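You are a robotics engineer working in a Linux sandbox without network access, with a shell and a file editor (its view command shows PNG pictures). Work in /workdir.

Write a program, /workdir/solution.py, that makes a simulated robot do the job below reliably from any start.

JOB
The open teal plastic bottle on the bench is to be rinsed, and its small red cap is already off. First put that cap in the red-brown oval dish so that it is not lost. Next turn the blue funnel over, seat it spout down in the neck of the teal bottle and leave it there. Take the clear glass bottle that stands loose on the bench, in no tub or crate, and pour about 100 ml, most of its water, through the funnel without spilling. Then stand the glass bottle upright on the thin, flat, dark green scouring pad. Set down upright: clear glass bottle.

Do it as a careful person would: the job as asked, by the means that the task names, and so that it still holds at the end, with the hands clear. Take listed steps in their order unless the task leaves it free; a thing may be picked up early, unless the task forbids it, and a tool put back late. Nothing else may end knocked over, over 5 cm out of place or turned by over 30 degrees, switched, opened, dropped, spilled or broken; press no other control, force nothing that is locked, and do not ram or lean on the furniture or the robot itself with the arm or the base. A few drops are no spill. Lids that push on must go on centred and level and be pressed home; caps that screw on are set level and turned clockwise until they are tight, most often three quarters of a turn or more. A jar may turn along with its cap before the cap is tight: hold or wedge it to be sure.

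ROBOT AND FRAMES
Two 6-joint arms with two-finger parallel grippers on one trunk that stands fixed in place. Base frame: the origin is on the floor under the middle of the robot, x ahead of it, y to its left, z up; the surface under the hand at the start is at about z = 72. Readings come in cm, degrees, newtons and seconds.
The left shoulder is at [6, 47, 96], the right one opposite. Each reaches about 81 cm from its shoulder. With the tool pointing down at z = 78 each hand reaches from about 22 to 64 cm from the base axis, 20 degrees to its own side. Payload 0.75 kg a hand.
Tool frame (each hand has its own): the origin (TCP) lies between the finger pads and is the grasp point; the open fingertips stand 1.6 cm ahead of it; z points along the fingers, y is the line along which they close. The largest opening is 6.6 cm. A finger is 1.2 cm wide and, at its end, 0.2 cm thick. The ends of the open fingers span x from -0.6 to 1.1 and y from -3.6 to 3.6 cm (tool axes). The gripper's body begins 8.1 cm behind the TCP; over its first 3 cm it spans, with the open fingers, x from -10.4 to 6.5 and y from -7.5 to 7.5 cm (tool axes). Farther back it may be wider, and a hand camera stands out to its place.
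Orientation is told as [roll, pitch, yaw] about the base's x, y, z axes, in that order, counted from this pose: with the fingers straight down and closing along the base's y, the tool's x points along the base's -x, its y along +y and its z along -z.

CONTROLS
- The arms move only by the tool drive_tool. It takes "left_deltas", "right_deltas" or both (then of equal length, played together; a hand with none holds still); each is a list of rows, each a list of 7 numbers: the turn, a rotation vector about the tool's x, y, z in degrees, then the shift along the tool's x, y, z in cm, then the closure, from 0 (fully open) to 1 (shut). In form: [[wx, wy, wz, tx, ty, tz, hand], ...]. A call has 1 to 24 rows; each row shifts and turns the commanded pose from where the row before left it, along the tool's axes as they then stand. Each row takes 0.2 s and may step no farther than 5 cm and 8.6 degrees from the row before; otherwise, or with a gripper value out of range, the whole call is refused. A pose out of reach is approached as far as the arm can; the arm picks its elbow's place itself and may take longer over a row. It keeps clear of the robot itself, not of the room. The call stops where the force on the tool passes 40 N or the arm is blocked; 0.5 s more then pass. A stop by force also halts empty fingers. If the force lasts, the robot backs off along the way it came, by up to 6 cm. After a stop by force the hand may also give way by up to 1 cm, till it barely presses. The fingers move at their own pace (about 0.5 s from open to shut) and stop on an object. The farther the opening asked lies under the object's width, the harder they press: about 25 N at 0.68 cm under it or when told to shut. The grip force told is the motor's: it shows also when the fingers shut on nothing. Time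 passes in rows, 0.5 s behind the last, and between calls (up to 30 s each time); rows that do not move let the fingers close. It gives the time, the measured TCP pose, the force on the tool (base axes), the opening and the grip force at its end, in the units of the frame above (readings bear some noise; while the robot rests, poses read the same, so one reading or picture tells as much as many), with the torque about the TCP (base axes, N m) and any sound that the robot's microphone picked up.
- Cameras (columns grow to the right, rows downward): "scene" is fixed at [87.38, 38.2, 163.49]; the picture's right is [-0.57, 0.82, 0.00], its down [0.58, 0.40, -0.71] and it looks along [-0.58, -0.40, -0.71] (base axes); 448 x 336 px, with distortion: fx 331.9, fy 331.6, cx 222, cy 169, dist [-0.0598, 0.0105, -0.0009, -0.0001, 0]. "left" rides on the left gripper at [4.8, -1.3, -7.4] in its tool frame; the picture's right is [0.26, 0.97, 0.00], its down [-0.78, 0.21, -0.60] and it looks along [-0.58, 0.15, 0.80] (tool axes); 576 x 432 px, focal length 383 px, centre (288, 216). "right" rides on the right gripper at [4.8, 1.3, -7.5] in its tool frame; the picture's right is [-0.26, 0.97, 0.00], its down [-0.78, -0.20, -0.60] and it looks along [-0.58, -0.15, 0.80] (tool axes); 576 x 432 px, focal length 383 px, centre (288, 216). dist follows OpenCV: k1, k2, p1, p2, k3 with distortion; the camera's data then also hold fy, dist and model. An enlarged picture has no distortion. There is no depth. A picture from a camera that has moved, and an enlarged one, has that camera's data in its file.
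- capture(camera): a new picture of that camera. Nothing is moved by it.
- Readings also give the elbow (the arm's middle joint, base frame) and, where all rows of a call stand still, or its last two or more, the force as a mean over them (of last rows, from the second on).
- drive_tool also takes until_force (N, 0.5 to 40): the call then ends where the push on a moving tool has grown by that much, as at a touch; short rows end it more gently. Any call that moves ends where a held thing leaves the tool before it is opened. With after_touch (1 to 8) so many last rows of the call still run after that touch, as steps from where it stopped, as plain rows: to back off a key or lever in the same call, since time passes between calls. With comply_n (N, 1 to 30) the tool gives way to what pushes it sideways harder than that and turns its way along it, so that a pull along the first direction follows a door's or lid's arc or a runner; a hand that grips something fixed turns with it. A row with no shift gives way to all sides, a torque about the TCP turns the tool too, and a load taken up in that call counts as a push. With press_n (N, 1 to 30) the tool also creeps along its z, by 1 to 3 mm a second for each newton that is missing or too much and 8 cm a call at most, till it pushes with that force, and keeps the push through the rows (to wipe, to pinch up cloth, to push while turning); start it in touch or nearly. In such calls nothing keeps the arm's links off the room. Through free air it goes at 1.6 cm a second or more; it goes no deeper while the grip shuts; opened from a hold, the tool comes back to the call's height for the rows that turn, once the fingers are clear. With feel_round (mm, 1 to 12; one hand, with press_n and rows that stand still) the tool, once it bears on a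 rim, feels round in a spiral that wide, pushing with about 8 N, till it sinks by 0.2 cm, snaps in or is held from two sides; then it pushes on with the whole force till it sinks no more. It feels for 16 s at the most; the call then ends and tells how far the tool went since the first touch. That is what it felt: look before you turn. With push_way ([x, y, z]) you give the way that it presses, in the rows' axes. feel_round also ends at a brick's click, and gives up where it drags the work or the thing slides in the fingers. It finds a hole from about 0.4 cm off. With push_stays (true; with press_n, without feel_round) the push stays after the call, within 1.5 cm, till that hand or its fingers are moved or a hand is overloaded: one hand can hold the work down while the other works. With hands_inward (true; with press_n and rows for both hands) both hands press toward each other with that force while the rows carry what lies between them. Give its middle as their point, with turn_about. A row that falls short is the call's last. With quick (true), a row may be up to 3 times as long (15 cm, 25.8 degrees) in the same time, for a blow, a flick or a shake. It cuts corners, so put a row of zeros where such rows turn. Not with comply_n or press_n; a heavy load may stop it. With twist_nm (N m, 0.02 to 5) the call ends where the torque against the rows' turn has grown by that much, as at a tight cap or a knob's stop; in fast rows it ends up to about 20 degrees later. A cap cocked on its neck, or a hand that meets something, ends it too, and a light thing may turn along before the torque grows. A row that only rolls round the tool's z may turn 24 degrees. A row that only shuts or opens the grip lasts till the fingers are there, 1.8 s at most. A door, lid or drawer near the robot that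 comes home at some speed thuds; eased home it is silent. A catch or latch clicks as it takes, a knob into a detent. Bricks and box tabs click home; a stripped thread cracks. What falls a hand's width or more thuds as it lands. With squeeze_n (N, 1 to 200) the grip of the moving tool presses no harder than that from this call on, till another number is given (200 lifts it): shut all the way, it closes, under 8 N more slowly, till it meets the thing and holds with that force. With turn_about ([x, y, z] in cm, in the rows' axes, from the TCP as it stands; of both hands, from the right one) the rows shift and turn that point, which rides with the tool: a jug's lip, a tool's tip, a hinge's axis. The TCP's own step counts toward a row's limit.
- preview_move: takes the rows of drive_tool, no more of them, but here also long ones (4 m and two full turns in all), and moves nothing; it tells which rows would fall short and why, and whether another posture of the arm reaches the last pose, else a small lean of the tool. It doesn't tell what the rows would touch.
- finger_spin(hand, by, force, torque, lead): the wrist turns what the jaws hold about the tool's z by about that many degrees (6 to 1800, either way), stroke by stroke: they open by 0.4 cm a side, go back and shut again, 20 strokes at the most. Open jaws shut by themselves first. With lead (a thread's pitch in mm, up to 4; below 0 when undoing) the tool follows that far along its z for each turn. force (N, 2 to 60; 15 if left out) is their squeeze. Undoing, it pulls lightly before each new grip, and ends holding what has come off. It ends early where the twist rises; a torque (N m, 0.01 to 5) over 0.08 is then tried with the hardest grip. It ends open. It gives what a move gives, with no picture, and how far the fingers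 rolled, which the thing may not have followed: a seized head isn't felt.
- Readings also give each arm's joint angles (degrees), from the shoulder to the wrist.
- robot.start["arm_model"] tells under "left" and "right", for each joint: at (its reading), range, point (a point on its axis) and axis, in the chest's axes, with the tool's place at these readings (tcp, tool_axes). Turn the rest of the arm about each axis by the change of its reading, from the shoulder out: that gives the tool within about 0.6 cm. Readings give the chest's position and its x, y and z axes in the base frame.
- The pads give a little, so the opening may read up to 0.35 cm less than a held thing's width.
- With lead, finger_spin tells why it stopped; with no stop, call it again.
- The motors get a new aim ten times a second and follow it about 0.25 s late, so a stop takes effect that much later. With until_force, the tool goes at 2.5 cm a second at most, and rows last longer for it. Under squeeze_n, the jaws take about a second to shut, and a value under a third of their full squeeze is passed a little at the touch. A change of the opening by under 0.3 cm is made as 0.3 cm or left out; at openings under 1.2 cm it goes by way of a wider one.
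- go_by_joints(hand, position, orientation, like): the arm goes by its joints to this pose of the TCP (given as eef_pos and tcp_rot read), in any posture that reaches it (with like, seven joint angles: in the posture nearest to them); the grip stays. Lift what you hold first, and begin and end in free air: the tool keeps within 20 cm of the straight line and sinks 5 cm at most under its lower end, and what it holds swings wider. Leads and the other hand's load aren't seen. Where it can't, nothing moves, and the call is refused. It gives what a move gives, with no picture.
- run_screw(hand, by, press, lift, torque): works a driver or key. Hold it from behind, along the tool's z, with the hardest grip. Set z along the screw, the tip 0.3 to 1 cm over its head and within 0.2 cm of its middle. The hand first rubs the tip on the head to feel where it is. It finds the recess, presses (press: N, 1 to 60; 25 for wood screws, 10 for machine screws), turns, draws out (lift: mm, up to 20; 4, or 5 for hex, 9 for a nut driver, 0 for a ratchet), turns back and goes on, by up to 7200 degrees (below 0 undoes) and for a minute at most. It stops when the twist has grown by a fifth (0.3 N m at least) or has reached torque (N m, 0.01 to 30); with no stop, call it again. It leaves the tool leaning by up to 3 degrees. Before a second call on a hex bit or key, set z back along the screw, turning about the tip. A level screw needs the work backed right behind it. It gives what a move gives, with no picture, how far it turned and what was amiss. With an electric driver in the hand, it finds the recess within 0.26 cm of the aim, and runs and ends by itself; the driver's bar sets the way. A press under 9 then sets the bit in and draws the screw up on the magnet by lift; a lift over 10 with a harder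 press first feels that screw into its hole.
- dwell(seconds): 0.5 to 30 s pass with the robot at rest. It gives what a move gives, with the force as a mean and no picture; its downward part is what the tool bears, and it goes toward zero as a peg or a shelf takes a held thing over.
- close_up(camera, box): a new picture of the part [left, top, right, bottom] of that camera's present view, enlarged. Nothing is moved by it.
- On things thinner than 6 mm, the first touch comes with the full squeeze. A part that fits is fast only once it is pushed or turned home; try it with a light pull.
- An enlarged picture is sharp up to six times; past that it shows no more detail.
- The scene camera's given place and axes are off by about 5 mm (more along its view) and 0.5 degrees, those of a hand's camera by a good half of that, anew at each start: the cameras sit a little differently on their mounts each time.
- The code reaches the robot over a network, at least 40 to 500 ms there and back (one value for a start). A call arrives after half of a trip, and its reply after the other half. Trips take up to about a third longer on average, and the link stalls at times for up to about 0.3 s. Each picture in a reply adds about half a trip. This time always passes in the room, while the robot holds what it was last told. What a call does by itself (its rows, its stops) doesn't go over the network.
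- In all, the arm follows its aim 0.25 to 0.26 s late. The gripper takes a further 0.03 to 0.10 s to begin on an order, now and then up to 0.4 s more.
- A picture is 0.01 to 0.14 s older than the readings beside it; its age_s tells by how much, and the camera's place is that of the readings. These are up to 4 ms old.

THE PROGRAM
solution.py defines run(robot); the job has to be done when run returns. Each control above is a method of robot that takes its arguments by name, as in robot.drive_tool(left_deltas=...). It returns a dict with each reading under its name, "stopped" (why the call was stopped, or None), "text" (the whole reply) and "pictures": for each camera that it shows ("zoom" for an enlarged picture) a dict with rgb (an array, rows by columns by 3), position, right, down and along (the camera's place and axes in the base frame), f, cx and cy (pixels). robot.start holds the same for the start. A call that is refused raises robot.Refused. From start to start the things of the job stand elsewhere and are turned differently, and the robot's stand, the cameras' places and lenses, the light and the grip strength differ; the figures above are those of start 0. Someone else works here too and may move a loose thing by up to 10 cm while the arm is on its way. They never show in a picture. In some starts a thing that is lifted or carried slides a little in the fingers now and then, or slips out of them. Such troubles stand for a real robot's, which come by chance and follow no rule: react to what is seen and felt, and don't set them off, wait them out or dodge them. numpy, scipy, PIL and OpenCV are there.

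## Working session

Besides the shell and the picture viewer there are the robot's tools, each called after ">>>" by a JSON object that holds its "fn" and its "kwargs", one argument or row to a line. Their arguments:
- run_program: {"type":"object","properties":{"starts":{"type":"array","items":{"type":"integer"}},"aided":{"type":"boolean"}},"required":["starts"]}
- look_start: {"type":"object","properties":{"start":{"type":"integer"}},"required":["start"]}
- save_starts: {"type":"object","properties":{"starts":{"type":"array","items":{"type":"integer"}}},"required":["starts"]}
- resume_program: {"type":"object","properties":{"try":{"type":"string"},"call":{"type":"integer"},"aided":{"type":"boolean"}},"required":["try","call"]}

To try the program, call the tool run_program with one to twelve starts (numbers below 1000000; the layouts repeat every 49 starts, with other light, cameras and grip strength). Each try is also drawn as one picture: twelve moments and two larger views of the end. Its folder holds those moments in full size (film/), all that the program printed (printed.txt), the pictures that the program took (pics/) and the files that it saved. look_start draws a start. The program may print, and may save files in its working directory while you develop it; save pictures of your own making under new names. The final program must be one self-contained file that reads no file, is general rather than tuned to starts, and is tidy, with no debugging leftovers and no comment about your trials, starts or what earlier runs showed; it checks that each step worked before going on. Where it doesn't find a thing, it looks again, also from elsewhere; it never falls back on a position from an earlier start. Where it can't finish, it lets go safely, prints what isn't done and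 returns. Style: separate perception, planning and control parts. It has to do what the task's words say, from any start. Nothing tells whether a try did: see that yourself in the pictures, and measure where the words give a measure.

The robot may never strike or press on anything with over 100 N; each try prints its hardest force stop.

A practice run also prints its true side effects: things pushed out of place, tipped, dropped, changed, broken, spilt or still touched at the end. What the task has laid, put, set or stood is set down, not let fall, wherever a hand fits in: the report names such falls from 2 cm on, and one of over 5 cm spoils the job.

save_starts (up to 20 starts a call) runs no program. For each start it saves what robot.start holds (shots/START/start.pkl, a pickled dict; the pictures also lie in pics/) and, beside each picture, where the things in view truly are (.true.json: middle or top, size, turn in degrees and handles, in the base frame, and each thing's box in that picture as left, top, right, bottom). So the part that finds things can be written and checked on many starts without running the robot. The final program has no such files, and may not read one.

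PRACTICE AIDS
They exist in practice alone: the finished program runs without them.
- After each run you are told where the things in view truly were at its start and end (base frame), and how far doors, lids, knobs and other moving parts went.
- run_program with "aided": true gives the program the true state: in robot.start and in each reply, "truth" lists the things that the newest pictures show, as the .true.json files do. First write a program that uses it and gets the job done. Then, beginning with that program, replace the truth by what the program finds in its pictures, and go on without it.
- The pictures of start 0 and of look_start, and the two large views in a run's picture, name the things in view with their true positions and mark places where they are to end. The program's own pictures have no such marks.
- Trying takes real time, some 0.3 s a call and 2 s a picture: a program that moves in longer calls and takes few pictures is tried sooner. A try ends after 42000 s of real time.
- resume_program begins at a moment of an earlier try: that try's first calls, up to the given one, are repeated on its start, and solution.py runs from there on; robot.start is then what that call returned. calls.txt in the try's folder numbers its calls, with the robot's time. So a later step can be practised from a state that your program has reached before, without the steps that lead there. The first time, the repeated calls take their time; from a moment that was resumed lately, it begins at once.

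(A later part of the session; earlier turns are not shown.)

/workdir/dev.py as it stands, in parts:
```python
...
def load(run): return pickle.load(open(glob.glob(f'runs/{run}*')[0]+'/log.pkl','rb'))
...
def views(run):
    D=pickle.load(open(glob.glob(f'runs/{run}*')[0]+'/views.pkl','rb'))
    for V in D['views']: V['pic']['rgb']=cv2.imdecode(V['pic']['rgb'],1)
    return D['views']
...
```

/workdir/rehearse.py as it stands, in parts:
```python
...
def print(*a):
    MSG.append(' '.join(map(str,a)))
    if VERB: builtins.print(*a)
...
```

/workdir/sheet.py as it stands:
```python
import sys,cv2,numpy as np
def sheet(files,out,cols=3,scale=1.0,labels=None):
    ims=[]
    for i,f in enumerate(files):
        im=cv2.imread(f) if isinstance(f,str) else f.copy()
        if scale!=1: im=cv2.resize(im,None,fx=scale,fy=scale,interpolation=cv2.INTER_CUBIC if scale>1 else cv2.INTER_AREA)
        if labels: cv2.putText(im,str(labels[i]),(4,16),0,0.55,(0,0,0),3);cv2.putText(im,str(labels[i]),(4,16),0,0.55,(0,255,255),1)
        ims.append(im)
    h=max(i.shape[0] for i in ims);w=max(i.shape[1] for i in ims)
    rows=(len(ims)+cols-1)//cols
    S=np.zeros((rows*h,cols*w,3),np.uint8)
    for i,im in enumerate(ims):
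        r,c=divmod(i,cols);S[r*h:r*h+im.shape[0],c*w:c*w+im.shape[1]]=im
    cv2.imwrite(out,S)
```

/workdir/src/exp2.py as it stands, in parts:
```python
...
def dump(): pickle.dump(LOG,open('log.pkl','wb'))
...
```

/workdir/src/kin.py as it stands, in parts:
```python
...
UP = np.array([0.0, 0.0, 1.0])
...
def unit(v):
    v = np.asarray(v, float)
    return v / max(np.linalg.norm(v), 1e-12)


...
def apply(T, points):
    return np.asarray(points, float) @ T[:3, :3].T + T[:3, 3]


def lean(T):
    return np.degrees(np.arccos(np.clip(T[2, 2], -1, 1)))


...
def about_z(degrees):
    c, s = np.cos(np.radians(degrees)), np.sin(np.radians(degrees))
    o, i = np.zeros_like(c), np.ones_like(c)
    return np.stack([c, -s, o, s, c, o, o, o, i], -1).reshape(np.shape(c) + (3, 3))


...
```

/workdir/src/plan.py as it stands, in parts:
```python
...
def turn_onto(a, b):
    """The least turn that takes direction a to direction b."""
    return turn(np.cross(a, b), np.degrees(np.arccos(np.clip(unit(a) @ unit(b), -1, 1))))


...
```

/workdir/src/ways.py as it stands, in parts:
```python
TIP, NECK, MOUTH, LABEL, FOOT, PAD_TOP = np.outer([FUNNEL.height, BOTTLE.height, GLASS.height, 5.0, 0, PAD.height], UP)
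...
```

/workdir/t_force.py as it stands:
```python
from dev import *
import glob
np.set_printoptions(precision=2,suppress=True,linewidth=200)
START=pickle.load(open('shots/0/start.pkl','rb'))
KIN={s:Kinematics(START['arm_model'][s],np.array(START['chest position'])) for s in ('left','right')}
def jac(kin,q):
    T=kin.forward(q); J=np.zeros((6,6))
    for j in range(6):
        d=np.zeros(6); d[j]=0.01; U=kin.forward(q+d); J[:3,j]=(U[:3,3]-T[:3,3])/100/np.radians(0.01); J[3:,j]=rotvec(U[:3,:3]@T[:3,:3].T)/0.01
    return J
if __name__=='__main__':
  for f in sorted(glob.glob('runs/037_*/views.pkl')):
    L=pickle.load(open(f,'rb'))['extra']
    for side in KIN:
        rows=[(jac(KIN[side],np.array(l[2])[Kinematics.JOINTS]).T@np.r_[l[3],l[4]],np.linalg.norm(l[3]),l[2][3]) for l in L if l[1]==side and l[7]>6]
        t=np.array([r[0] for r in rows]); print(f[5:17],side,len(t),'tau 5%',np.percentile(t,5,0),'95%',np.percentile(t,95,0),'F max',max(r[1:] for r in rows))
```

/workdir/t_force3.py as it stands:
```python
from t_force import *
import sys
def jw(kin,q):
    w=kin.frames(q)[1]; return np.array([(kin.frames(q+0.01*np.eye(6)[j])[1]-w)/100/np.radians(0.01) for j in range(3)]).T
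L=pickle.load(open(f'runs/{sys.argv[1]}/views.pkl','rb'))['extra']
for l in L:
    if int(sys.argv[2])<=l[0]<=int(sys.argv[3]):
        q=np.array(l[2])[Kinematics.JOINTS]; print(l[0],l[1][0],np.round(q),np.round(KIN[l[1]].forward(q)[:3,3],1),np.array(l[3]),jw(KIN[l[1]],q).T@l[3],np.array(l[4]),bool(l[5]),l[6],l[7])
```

View /workdir/tmp/a.png

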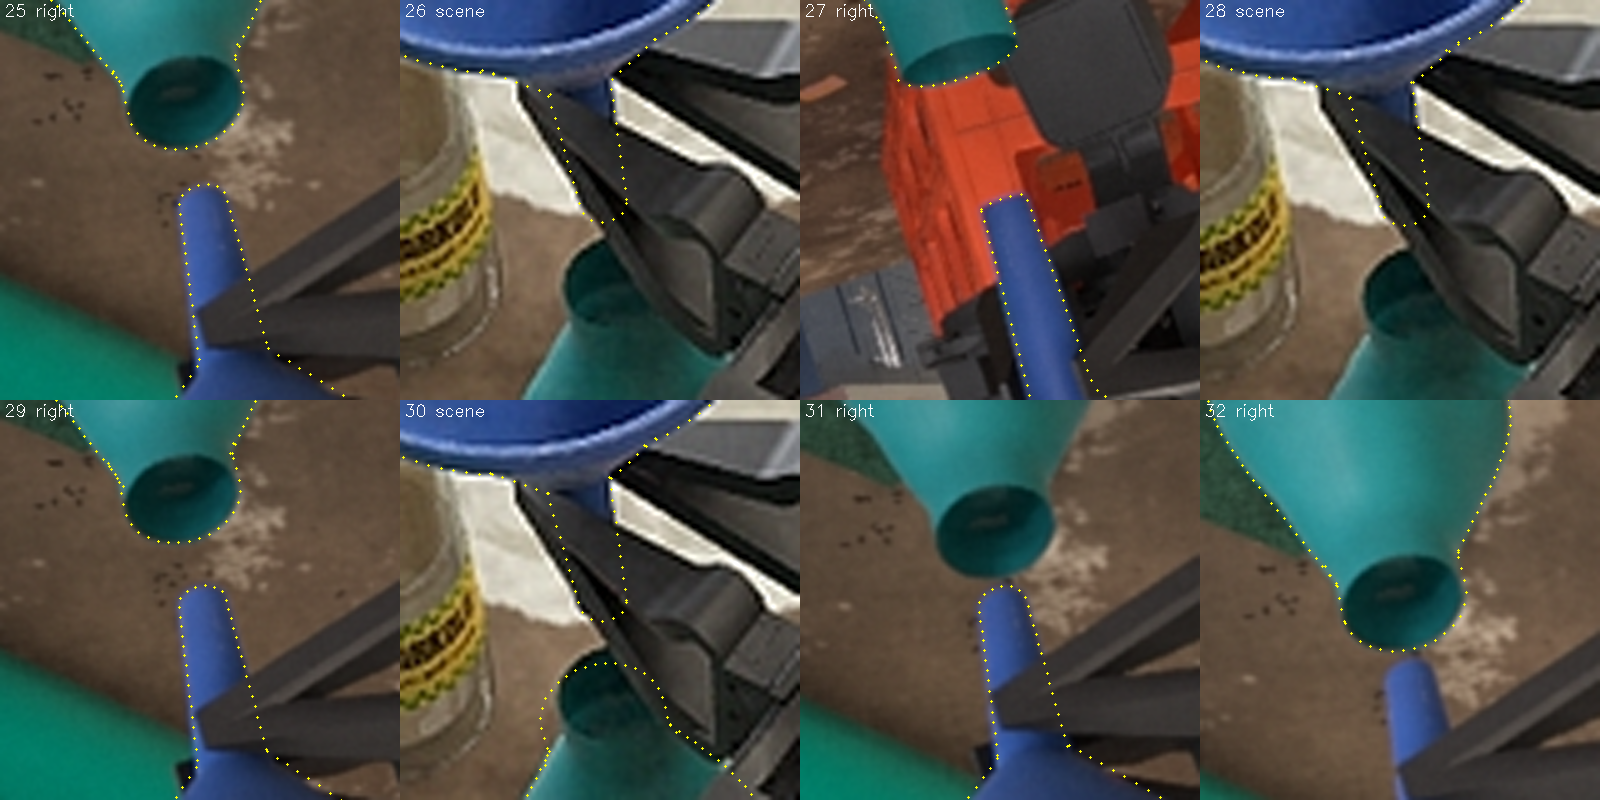

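```bash
cd /workdir && python - <<'EOF'
from dev import *
Vs=views('041_start127')
for i in (0,25,29,31,33):
    for t in Vs[i]['truth'] or []:
        if t['name'] in('funnel','thick bleach bottle'): print(i,t)
EOF
ls runs | tail -n 50 | tr '\n' ' '
```

```text
0 {'name': 'funnel', 'centre': [57.6, 22.7, 78.2], 'size': [13.5, 11.5, 12.5], 'yaw': 26.0, 'tilt': 0, 'foot_top_z': [72.0, 84.5]}
0 {'name': 'thick bleach bottle', 'centre': [50.0, -5.8, 85.1], 'size': [8.8, 7.0, 26.3], 'yaw': -113.0, 'tilt': 0, 'foot_top_z': [72.0, 98.3]}
25 {'name': 'funnel', 'centre': [49.7, -6.7, 106.2], 'size': [13.5, 11.5, 12.5], 'yaw': -117.0, 'tilt': 179, 'foot_top_z': [99.8, 112.5]}
25 {'name': 'thick bleach bottle', 'centre': [50.0, -5.8, 85.1], 'size': [8.8, 7.0, 26.3], 'yaw': -113.0, 'tilt': 0, 'foot_top_z': [72.0, 98.3]}
29 {'name': 'funnel', 'centre': [49.6, -6.7, 106.4], 'size': [13.5, 11.5, 12.5], 'yaw': -117.0, 'tilt': 179, 'foot_top_z': [100.1, 112.8]}
29 {'name': 'thick bleach bottle', 'centre': [50.0, -5.8, 85.1], 'size': [8.8, 7.0, 26.3], 'yaw': -113.0, 'tilt': 0, 'foot_top_z': [72.0, 98.3]}
31 {'name': 'funnel', 'centre': [50.1, -6.4, 104.4], 'size': [13.5, 11.5, 12.5], 'yaw': -117.0, 'tilt': 179, 'foot_top_z': [98.1, 110.8]}
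31 {'name': 'thick bleach bottle', 'centre': [50.0, -5.8, 85.1], 'size': [8.8, 7.0, 26.3], 'yaw': -113.0, 'tilt': 0, 'foot_top_z': [71.9, 98.2]}
33 {'name': 'funnel', 'centre': [50.8, -4.6, 108.7], 'size': [13.5, 11.5, 12.5], 'yaw': -47.0, 'tilt': 163, 'foot_top_z': [100.2, 117.2]}
33 {'name': 'thick bleach bottle', 'centre': [50.0, -5.8, 85.2], 'size': [8.8, 7.0, 26.3], 'yaw': -113.0, 'tilt': 0, 'foot_top_z': [72.0, 98.3]}
029_start63 029_start64 029_start66 031_start107 031_start108 031_start110 031_start111 031_start112 031_start116 031_start127 031_start138 032_start116 033_start116 034_start116 035_start116 036_start100 036_start101 036_start102 036_start104 036_start105 036_start106 036_start107 036_start109 036_start111 036_start116 036_start127 036_start138 037_start101 037_start102 037_start105 037_start127 038_start102 038_start105 038_start127 039_start101 039_start102 039_start105 039_start116 039_start127 039_start138 040_start101 040_start127 041_start101 041_start102 041_start109 041_start127 041_start138 041_start59 041_start60 041_start94 
```

```bash
cd /workdir && cat > t_off.py <<'EOF'
from dev import *
rows=[]
for f in sorted(glob.glob('runs/0[2-4][0-9]_*/views.pkl')):
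    run=f.split('/')[1]
    if int(run[:3])<27 or int(run[:3]) in (32,33,34,35,39,40): continue
    try: D=pickle.load(open(f,'rb'))
    except Exception as e: continue
    for i,V in enumerate(D['views']):
        tr={t['name']:t for t in V['truth'] or []}
        S=[(n,T,s) for k,n,T,s,*_ in V['seen'] if k=='track'][:2]
        if [n for n,*_ in S]!=['funnel','teal bottle'] or S[0][1] is None or S[1][1] is None: continue
        if 'funnel' not in tr or 'thick bleach bottle' not in tr: continue
        F,B=tr['funnel'],tr['thick bleach bottle']
        if F['tilt']<170 or not 99<F['foot_top_z'][0]<102: continue
        a,b=S[0][1],S[1][1]; eye=np.array(V['pic']['position'])
        level=turn_onto(b[:3,2],UP) if V['cam']!='scene' else np.eye(3)
        ax=level@a[:3,2]
        tip=np.array(F['centre'])-about_z(F['yaw'])[:,0]+6.25*ax
        true=np.array([*B['centre'][:2],96.5])-tip
        raw=apply(b,NECK)-apply(a,TIP); ray=unit(apply(b,NECK)-eye); lev=level@raw
        lat=lambda e,r:e-(e@r)*r
        rows.append((run,i,V['cam'],S[1][2],lean(b),lat(raw-true,ray),lat(lev-true,level@ray),(lev-true)@(level@ray),np.linalg.norm(apply(b,NECK)-eye),raw-true,lev-true))
        del V['pic']
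pickle.dump(rows,open('tmp/off.pkl','wb'))
for cam in ('hand','scene'):
    R=[r for r in rows if (r[2]=='scene')==(cam=='scene')]
    n=lambda k:np.array([np.linalg.norm(r[k][:2]) for r in R])
    print(cam,len(R),'lean',np.percentile([r[4] for r in R],[50,90]),'lateral xy raw',np.percentile(n(5),[50,90,100]),'levelled',np.percentile(n(6),[50,90,100]),'depth',np.mean([r[7] for r in R]),np.std([r[7] for r in R]))
    print('  mean raw',np.mean([r[5] for r in R],0),'mean lev',np.mean([r[6] for r in R],0))
for r in rows:
    if r[2]=='scene': print(r[0],r[1],f'{r[3]:.2f} {r[4]:.1f}',r[5],f'{r[7]:.2f}')
EOF
python t_off.py
```

```text
hand 31 lean [3.41 4.86] lateral xy raw [0.22 0.39 0.46] levelled [0.1  0.22 0.27] depth 0.22599986337196126 0.8232533303790892
  mean raw [0.15 0.01 0.03] mean lev [-0.01  0.03 -0.02]
scene 26 lean [0.78 1.54] lateral xy raw [0.1  0.2  0.58] levelled [0.1  0.2  0.58] depth 0.6741724603920354 1.781522576264138
  mean raw [ 0.02  0.04 -0.04] mean lev [ 0.02  0.04 -0.04]
029_start57 21 0.51 0.7 [ 0.18 -0.07 -0.01] -1.17
031_start107 21 0.77 0.8 [-0.02  0.04  0.03] 1.49
031_start110 20 0.88 0.7 [ 0.07  0.27 -0.35] -4.96
036_start101 20 0.87 1.1 [-0.07  0.1  -0.02] 1.53
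036_start104 30 0.85 1.9 [ 0.15  0.15 -0.3 ] 0.77
036_start107 20 0.79 1.0 [-0.09  0.    0.09] 1.26
036_start107 24 0.76 0.9 [-0.07  0.02  0.06] 1.22
037_start101 22 0.86 1.1 [-0.12  0.12  0.02] 1.15
037_start102 26 0.78 0.9 [-0.06  0.08  0.01] 2.35
037_start102 28 0.79 0.7 [-0.04  0.05  0.01] 2.49
037_start105 26 0.51 0.5 [-0.1  -0.02  0.09] 0.33
037_start127 28 0.46 0.8 [-0.    0.02 -0.01] 1.67
041_start101 22 0.89 1.3 [-0.06  0.11 -0.05] 3.99
041_start101 24 0.90 0.9 [-0.07  0.14 -0.07] 0.02
041_start102 20 0.82 0.4 [ 0.07  0.15 -0.21] 0.69
041_start102 22 0.81 0.6 [ 0.02  0.07 -0.08] 2.23
041_start102 24 0.80 0.8 [ 0.01  0.03 -0.04] 2.56
041_start109 22 0.80 0.6 [ 0.07 -0.08 -0.01] -1.39
041_start127 30 0.48 2.5 [ 0.58  0.02 -0.26] -2.33
041_start127 42 0.47 0.2 [-0.01 -0.14  0.09] -1.31
041_start127 44 0.45 0.4 [ 0.07 -0.06  0.01] 0.70
041_start138 28 0.79 0.3 [-0.04  0.04 -0.  ] 0.24
041_start59 23 0.79 1.7 [ 0.02  0.03 -0.04] 2.09
041_start59 25 0.75 1.0 [ 0.01  0.04 -0.04] 1.39
041_start60 24 0.93 0.5 [ 0.01 -0.02 -0.02] 0.58
041_start94 23 0.83 0.2 [-0.01  0.01  0.02] -0.07
```

```bash
cd /workdir && for s in 101 102 138 60 94 59 109; do c1=$(grep -n "still there" -B1 runs/041_start$s/trace.txt | head -1 | sed 's/.* c\([0-9]*\) .*/\1/'); echo "== $s"; python t_force3.py 041_start$s $((c1-9)) $((c1+8)) | awk '{print}' | cut -c1-90; done
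```

```text
== 101
83 l [  70.   38.   80. -126.   56.  -46.] [ 40.5  -8.7 104.6] [-7.8 15.8  3. ] [ 0.94 -2.
84 l [  70.   38.   79. -126.   55.  -47.] [ 40.7  -8.9 105.1] [-7.2 17.1  2. ] [ 0.41 -2.
87 l [  70.   39.   80. -127.   56.  -45.] [ 40.7  -8.9 103.9] [ 2.3 -3.2  4.1] [-0.53 -1.
88 l [  70.   40.   80. -127.   56.  -44.] [ 40.7  -8.9 103. ] [ 1.2 -0.9  4.7] [-0.41 -2.
89 l [  70.   41.   80. -128.   57.  -43.] [ 40.5  -8.9 102.4] [ 1.8 -3.   5.9] [-0.33 -2.
90 l [  70.   42.   81. -128.   58.  -43.] [ 40.6  -8.8 101.1] [-1.2  4.1  4.5] [-0.14 -2.
93 l [  70.   42.   81. -128.   58.  -42.] [ 40.6  -8.7 100.9] [-0.4  4.7  2.4] [-0.62 -1.
94 l [  70.   44.   81. -129.   60.  -41.] [40.6 -8.8 99.2] [-0.6  4.6  5.8] [-0.51 -2.89 
95 l [  70.   44.   81. -129.   60.  -41.] [40.6 -8.8 99.2] [-0.7  4.   4.2] [-0.36 -2.09 
96 l [  72.   42.   87. -129.   64.  -39.] [38.  -7.5 98.4] [  7.4 -18.   -9.1] [-0.75  4.
97 l [  75.   38.   94. -128.   67.  -38.] [35.2 -6.  99.3] [  5.9 -16.7  -8.2] [-0.64  3.
98 l [  78.   35.   99. -126.   71.  -36.] [32.5 -4.6 99.4] [  5.  -15.3  -9. ] [-0.76  3.
99 l [ 80.  -3.  86. -26. 103. -11.] [ 19.9  16.9 112.2] [-0.3 -0.2 -7.6] [0.11 2.65 2.27]
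== 102
87 l [ 70.  43.  71.  60. -52. 132.] [ 41.2 -11.2 103.9] [ 2.  -3.8 -5. ] [-0.32  2.86  0.
90 l [ 70.  43.  71.  59. -53. 133.] [ 41.3 -11.2 104.1] [ 1.1 -4.8  4.9] [ 0.3  -2.29 -1.
91 l [ 70.  44.  71.  60. -53. 133.] [ 41.3 -11.2 103.2] [-0.3 -1.3  2.6] [ 0.38 -1.3  -0.
92 l [ 70.  44.  71.  60. -53. 133.] [ 41.2 -11.2 103.1] [ 0.1 -1.4  4. ] [ 0.2  -2.03 -1.
93 l [ 70.  44.  71.  59. -53. 134.] [ 41.1 -11.3 102.5] [ 0.9 -1.4  5.5] [-0.2  -2.81 -1.
94 l [ 70.  46.  72.  58. -54. 136.] [ 41.1 -11.3 101.2] [-0.7  2.4  4.9] [-0.07 -2.64 -0.
95 l [ 70.  46.  72.  58. -54. 136.] [ 41.2 -11.2 100.8] [ 1.7 -3.9  5.4] [-0.15 -2.72 -2.
98 l [ 70.  46.  72.  57. -55. 137.] [ 41.2 -11.1 100.5] [ 2.5 -6.2  2.4] [-0.14 -1.1  -1.
99 l [ 70.  48.  72.  56. -55. 139.] [ 41.2 -11.2  99. ] [ 1.3 -4.6  4.6] [ 0.17 -2.37 -1.
100 l [ 70.  48.  72.  56. -56. 139.] [ 41.4 -10.9  98.5] [-3.4 10.7  4.1] [-0.22 -2.18  0
101 l [ 72.  46.  79.  56. -59. 140.] [39.3 -9.8 98. ] [  7.6 -20.3  -8.1] [-0.5   4.05 -1
102 l [ 74.  42.  84.  57. -62. 142.] [37.  -8.6 98.7] [  7.  -18.7  -9.1] [-0.82  4.52 -1
103 l [ 77.  40.  90.  58. -66. 144.] [34.4 -7.4 98.5] [  6.  -17.1  -7.2] [-0.92  3.43 -1
104 l [ 78.  38.  92.  58. -67. 144.] [33.4 -7.  98.7] [  5.  -17.9  -7.1] [-0.54  3.35 -1
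== 138
108 r [  13.   27.  102.  -64.  -77. -134.] [ 52.2 -18.8 105.2] [3.1 1.5 5.9] [ 0.33 -2.31
109 r [  13.   29.  101.  -64.  -78. -136.] [ 52.4 -18.7 103.5] [-15.8  -4.1   3.5] [-0.24
112 r [  13.   30.  101.  -64.  -78. -137.] [ 52.4 -18.4 102.9] [4.1 0.  5.1] [-0.39 -2.05
113 r [  13.   30.  101.  -64.  -78. -137.] [ 52.4 -18.6 102.7] [3.7 2.6 6.2] [ 0.74 -2.52
114 r [  13.   32.  102.  -64.  -79. -138.] [ 52.4 -18.6 101.6] [3.9 2.  6.3] [ 0.47 -2.6 
115 r [  13.   32.  102.  -63.  -79. -139.] [ 52.4 -18.7 101. ] [4.1 1.2 5.1] [ 0.12 -2.11
116 r [  13.   34.  102.  -63.  -79. -140.] [ 52.5 -18.6  99.9] [ 0.7 -0.9  5.3] [-0.44 -2
119 r [  13.   34.  102.  -63.  -79. -140.] [ 52.5 -18.6  99.9] [-1.   1.1 -0.3] [0.55 0.1
120 r [  13.   36.  102.  -63.  -80. -141.] [ 52.4 -18.5  98.3] [-1.8 -1.1  5.7] [-0.29 -2
121 r [  13.   36.  102.  -63.  -80. -141.] [ 52.4 -18.5  98.3] [ 0.5  1.1 -1. ] [0.41 0.4
122 r [   9.   35.  105.  -65.  -83. -142.] [ 51.8 -21.4  97.8] [ 16.8   4.4 -10.2] [ 0.69
123 r [   5.   33.  108.  -68.  -86. -142.] [ 51.  -24.3  98.3] [ 15.6   3.3 -10.3] [ 0.75
124 r [   1.   32.  111.  -71.  -89. -143.] [ 50.  -27.2  98.4] [15.4  2.3 -9.1] [ 0.78  3
125 r [ -6.  -5. 103. -37.  12. -63.] [ 57.3 -54.9 116. ] [ 0.8 -2.1 -8.4] [-0.66  3.04  2
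== 60
83 l [  58.   43.   70. -107.   76.  -63.] [ 53.    6.7 105.2] [-9.3 17.3  2.4] [-0.65 -2.
84 l [  58.   45.   69. -107.   76.  -62.] [ 53.1   6.4 104.2] [-9.5 13.9  3.2] [ 0.38 -2.
87 l [  58.   46.   70. -107.   77.  -60.] [ 53.1   6.4 103.1] [ 1.3 -1.2  4.2] [-0.25 -2.
88 l [  58.   46.   70. -107.   77.  -60.] [ 53.1   6.5 102.2] [ 2.  -1.3  5.1] [-0.53 -2.
89 l [  58.   47.   70. -108.   77.  -58.] [ 53.    6.4 101.3] [-1.4  5.1  3.5] [-0.79 -1.
90 l [  58.   48.   70. -108.   78.  -58.] [ 53.    6.4 100.6] [-1.8  4.9  3.5] [-0.55 -1.
93 l [  58.   48.   70. -108.   78.  -58.] [ 53.    6.4 100.6] [ 1.5 -1.   0. ] [-0.39  0.
94 l [  58.   50.   70. -108.   78.  -56.] [53.   6.3 99.1] [-2.4  3.7  4.2] [ 0.05 -2.21 
95 l [  58.   50.   70. -108.   78.  -56.] [53.   6.3 99.1] [-2.2  3.4  0.7] [ 0.04 -0.36 
96 l [  61.   49.   74. -107.   81.  -55.] [50.1  5.6 98.3] [ 11.5 -19.   -8.7] [-0.52  4.
97 l [  64.   47.   76. -105.   84.  -55.] [47.2  5.1 99. ] [ 10.7 -19.5  -8.7] [-0.65  4.
98 l [  68.   45.   79. -103.   87.  -54.] [44.3  4.5 99.1] [  9.4 -19.1  -8.2] [-0.75  4.
99 l [ 25.   5.  79. -32. 105. -23.] [ 41.9  41.3 111.8] [12.2 -5.4  2.2] [-0.13  3.5  -0.
== 94
84 l [  33.   35.   88.  -48.  -50. -141.] [ 52.8   2.6 103. ] [ 3.  -2.   4.8] [ 0.01 -2.
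85 l [  33.   36.   88.  -47.  -51. -142.] [ 52.8   2.5 102. ] [ 4.  -2.7  5.2] [ 0.02 -2.
86 l [  33.   36.   89.  -46.  -51. -143.] [ 52.9   2.6 101.2] [ 4.2 -3.   5.5] [ 0.09 -2.
87 l [  33.   38.   89.  -46.  -53. -145.] [52.9  2.6 99.9] [-4.3  2.2  5.6] [ 0.25 -2.75 
88 l [  33.   38.   89.  -46.  -53. -144.] [52.9  2.7 99.8] [ 0.3 -1.2 -5.7] [0.4  2.71 1.
89 l [  33.   38.   89.  -46.  -52. -144.] [53.1  2.8 99.8] [ 2.7 -0.8 -7. ] [-0.38  3.36 
90 l [  33.   38.   89.  -46.  -52. -145.] [52.9  2.7 99.9] [-2.1 -0.4 -7.1] [0.7  3.32 1.
91 l [  33.   38.   89.  -46.  -52. -144.] [ 52.9   2.6 100.1] [ 4.  -1.5 -9.1] [-0.45  4.
94 l [  33.   37.   88.  -46.  -52. -144.] [ 52.9   2.6 100.9] [ 6.6 -3.7 -0.8] [-0.26  0.
95 l [  33.   38.   88.  -45.  -54. -146.] [ 52.8   2.5 100.3] [ 0.  -0.4  5.1] [ 0.16 -2.
96 l [  33.   38.   88.  -45.  -54. -146.] [ 52.8   2.5 100.3] [-1.6  1.2 -1.3] [-0.06  0.
97 l [  31.   35.   96.  -46.  -57. -147.] [51.8  5.3 99.5] [ 16.2 -10.8  -7.8] [ 0.38  3.
98 l [  29.   31.  102.  -47.  -61. -148.] [ 50.5   8.2 100.2] [ 15.8 -10.4  -8.1] [ 0.65 
99 l [  26.   28.  108.  -48.  -64. -149.] [ 49.5  10.9 100.5] [14.6 -7.6 -9.8] [ 0.17  4.
100 l [ 24.  -4. 100. -27.  32. -64.] [ 53.3  31.7 112.7] [ 1.8  1.  -9. ] [-0.55  3.36  2
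== 59
85 r [ 46.  19. 121.  49. -77. 146.] [ 49.6 -23.6 104.2] [2.8 1.2 6.1] [-0.4  -2.01 -1.82]
88 r [ 46.  20. 122.  49. -78. 147.] [ 49.5 -23.8 103.4] [2.1 1.6 6.9] [-0.13 -2.3  -1.9 ]
89 r [ 46.  21. 122.  49. -79. 148.] [ 49.4 -23.8 102.6] [3.2 1.6 7.3] [-0.4  -2.45 -2.13]
90 r [ 46.  23. 122.  48. -80. 150.] [ 49.5 -23.7 101.5] [ 0.1 -1.5  5.6] [-0.39 -1.93 -0.
91 r [ 46.  24. 122.  48. -81. 151.] [ 49.4 -23.7 100.9] [ 2.2 -0.2  7. ] [-0.59 -2.41 -1.
94 r [ 46.  24. 122.  48. -81. 151.] [ 49.4 -23.7 100.9] [-0.7 -1.6  4.4] [-0.21 -1.51 -0.
95 r [ 46.  26. 122.  48. -83. 153.] [ 49.3 -23.8  99.3] [-1.5 -2.5  7.1] [-0.23 -2.39 -0.
96 r [ 46.  26. 122.  48. -83. 153.] [ 49.2 -23.9  99.3] [ 0.1 -0.5  4.4] [-0.14 -1.5  -0.
97 r [ 49.  25. 126.  51. -86. 153.] [ 46.7 -23.7  98.8] [  9.8   8.9 -10.6] [-0.51  3.21 
98 r [ 53.  23. 130.  54. -88. 154.] [ 44.  -23.4  99.5] [  8.2   9.4 -10.5] [-0.28  3.1  
99 r [ 57.  22. 132.  58. -91. 154.] [ 41.5 -23.5  99.3] [  9.1   9.  -11.3] [-0.81  3.17 
100 r [ 59.  21. 133.  60. -92. 154.] [ 40.4 -23.2  99.3] [  6.5   8.4 -11.2] [-0.38  3.14
== 109
73 l [  56.   39.   78. -113.   70.  -56.] [ 53.3   6.6 105.1] [ 1.6 -1.8  5.5] [-0.17 -2.
74 l [  57.   40.   79. -114.   71.  -54.] [ 52.9   6.6 103.6] [ 2.4 -1.6  4.8] [-0.57 -2.
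77 l [  57.   41.   79. -114.   71.  -53.] [ 52.8   6.5 103.2] [-8.  14.7  3.2] [-0.63 -2.
78 l [  57.   42.   79. -114.   72.  -52.] [ 52.8   6.4 102.4] [-6.4 11.2  4.7] [-0.34 -2.
79 l [  57.   43.   79. -115.   72.  -51.] [ 52.8   6.3 101.7] [-3.3  3.9  4.5] [ 0.33 -2.
80 l [  57.   44.   79. -114.   72.  -50.] [ 52.8   6.3 100.6] [-2.6  3.   4.2] [ 0.28 -2.
83 l [  57.   44.   79. -114.   72.  -50.] [ 52.8   6.3 100.6] [ 1.3 -3.4 -0.2] [ 0.38  0.
84 l [  57.   45.   80. -115.   73.  -48.] [52.9  6.5 99.3] [ 1.9 -2.6  4.8] [-0.09 -2.41 
85 l [  57.   45.   80. -115.   73.  -48.] [52.9  6.5 99.3] [-2.3  1.4  0.8] [ 0.59 -0.4  
86 l [  60.   44.   83. -114.   76.  -48.] [50.3  6.1 98.4] [ 10.2 -15.8  -8.7] [-0.41  4.
87 l [  63.   42.   86. -112.   79.  -46.] [47.7  6.  99.4] [  8.8 -13.9  -7.9] [-0.68  3.
88 l [  66.   40.   90. -111.   81.  -46.] [45.   5.8 99.4] [  8.9 -16.5  -8.5] [-0.59  3.
89 l [  67.   39.   91. -110.   83.  -46.] [43.7  5.7 99.4] [  7.6 -15.1  -8. ] [-0.52  3.
```

```bash
cd /workdir && grep -l "slipped" runs/*/trace.txt; grep -h "slipped\|has slid" runs/*/trace.txt | sort | uniq -c; python --version
```

```text
Python 3.13.15
```

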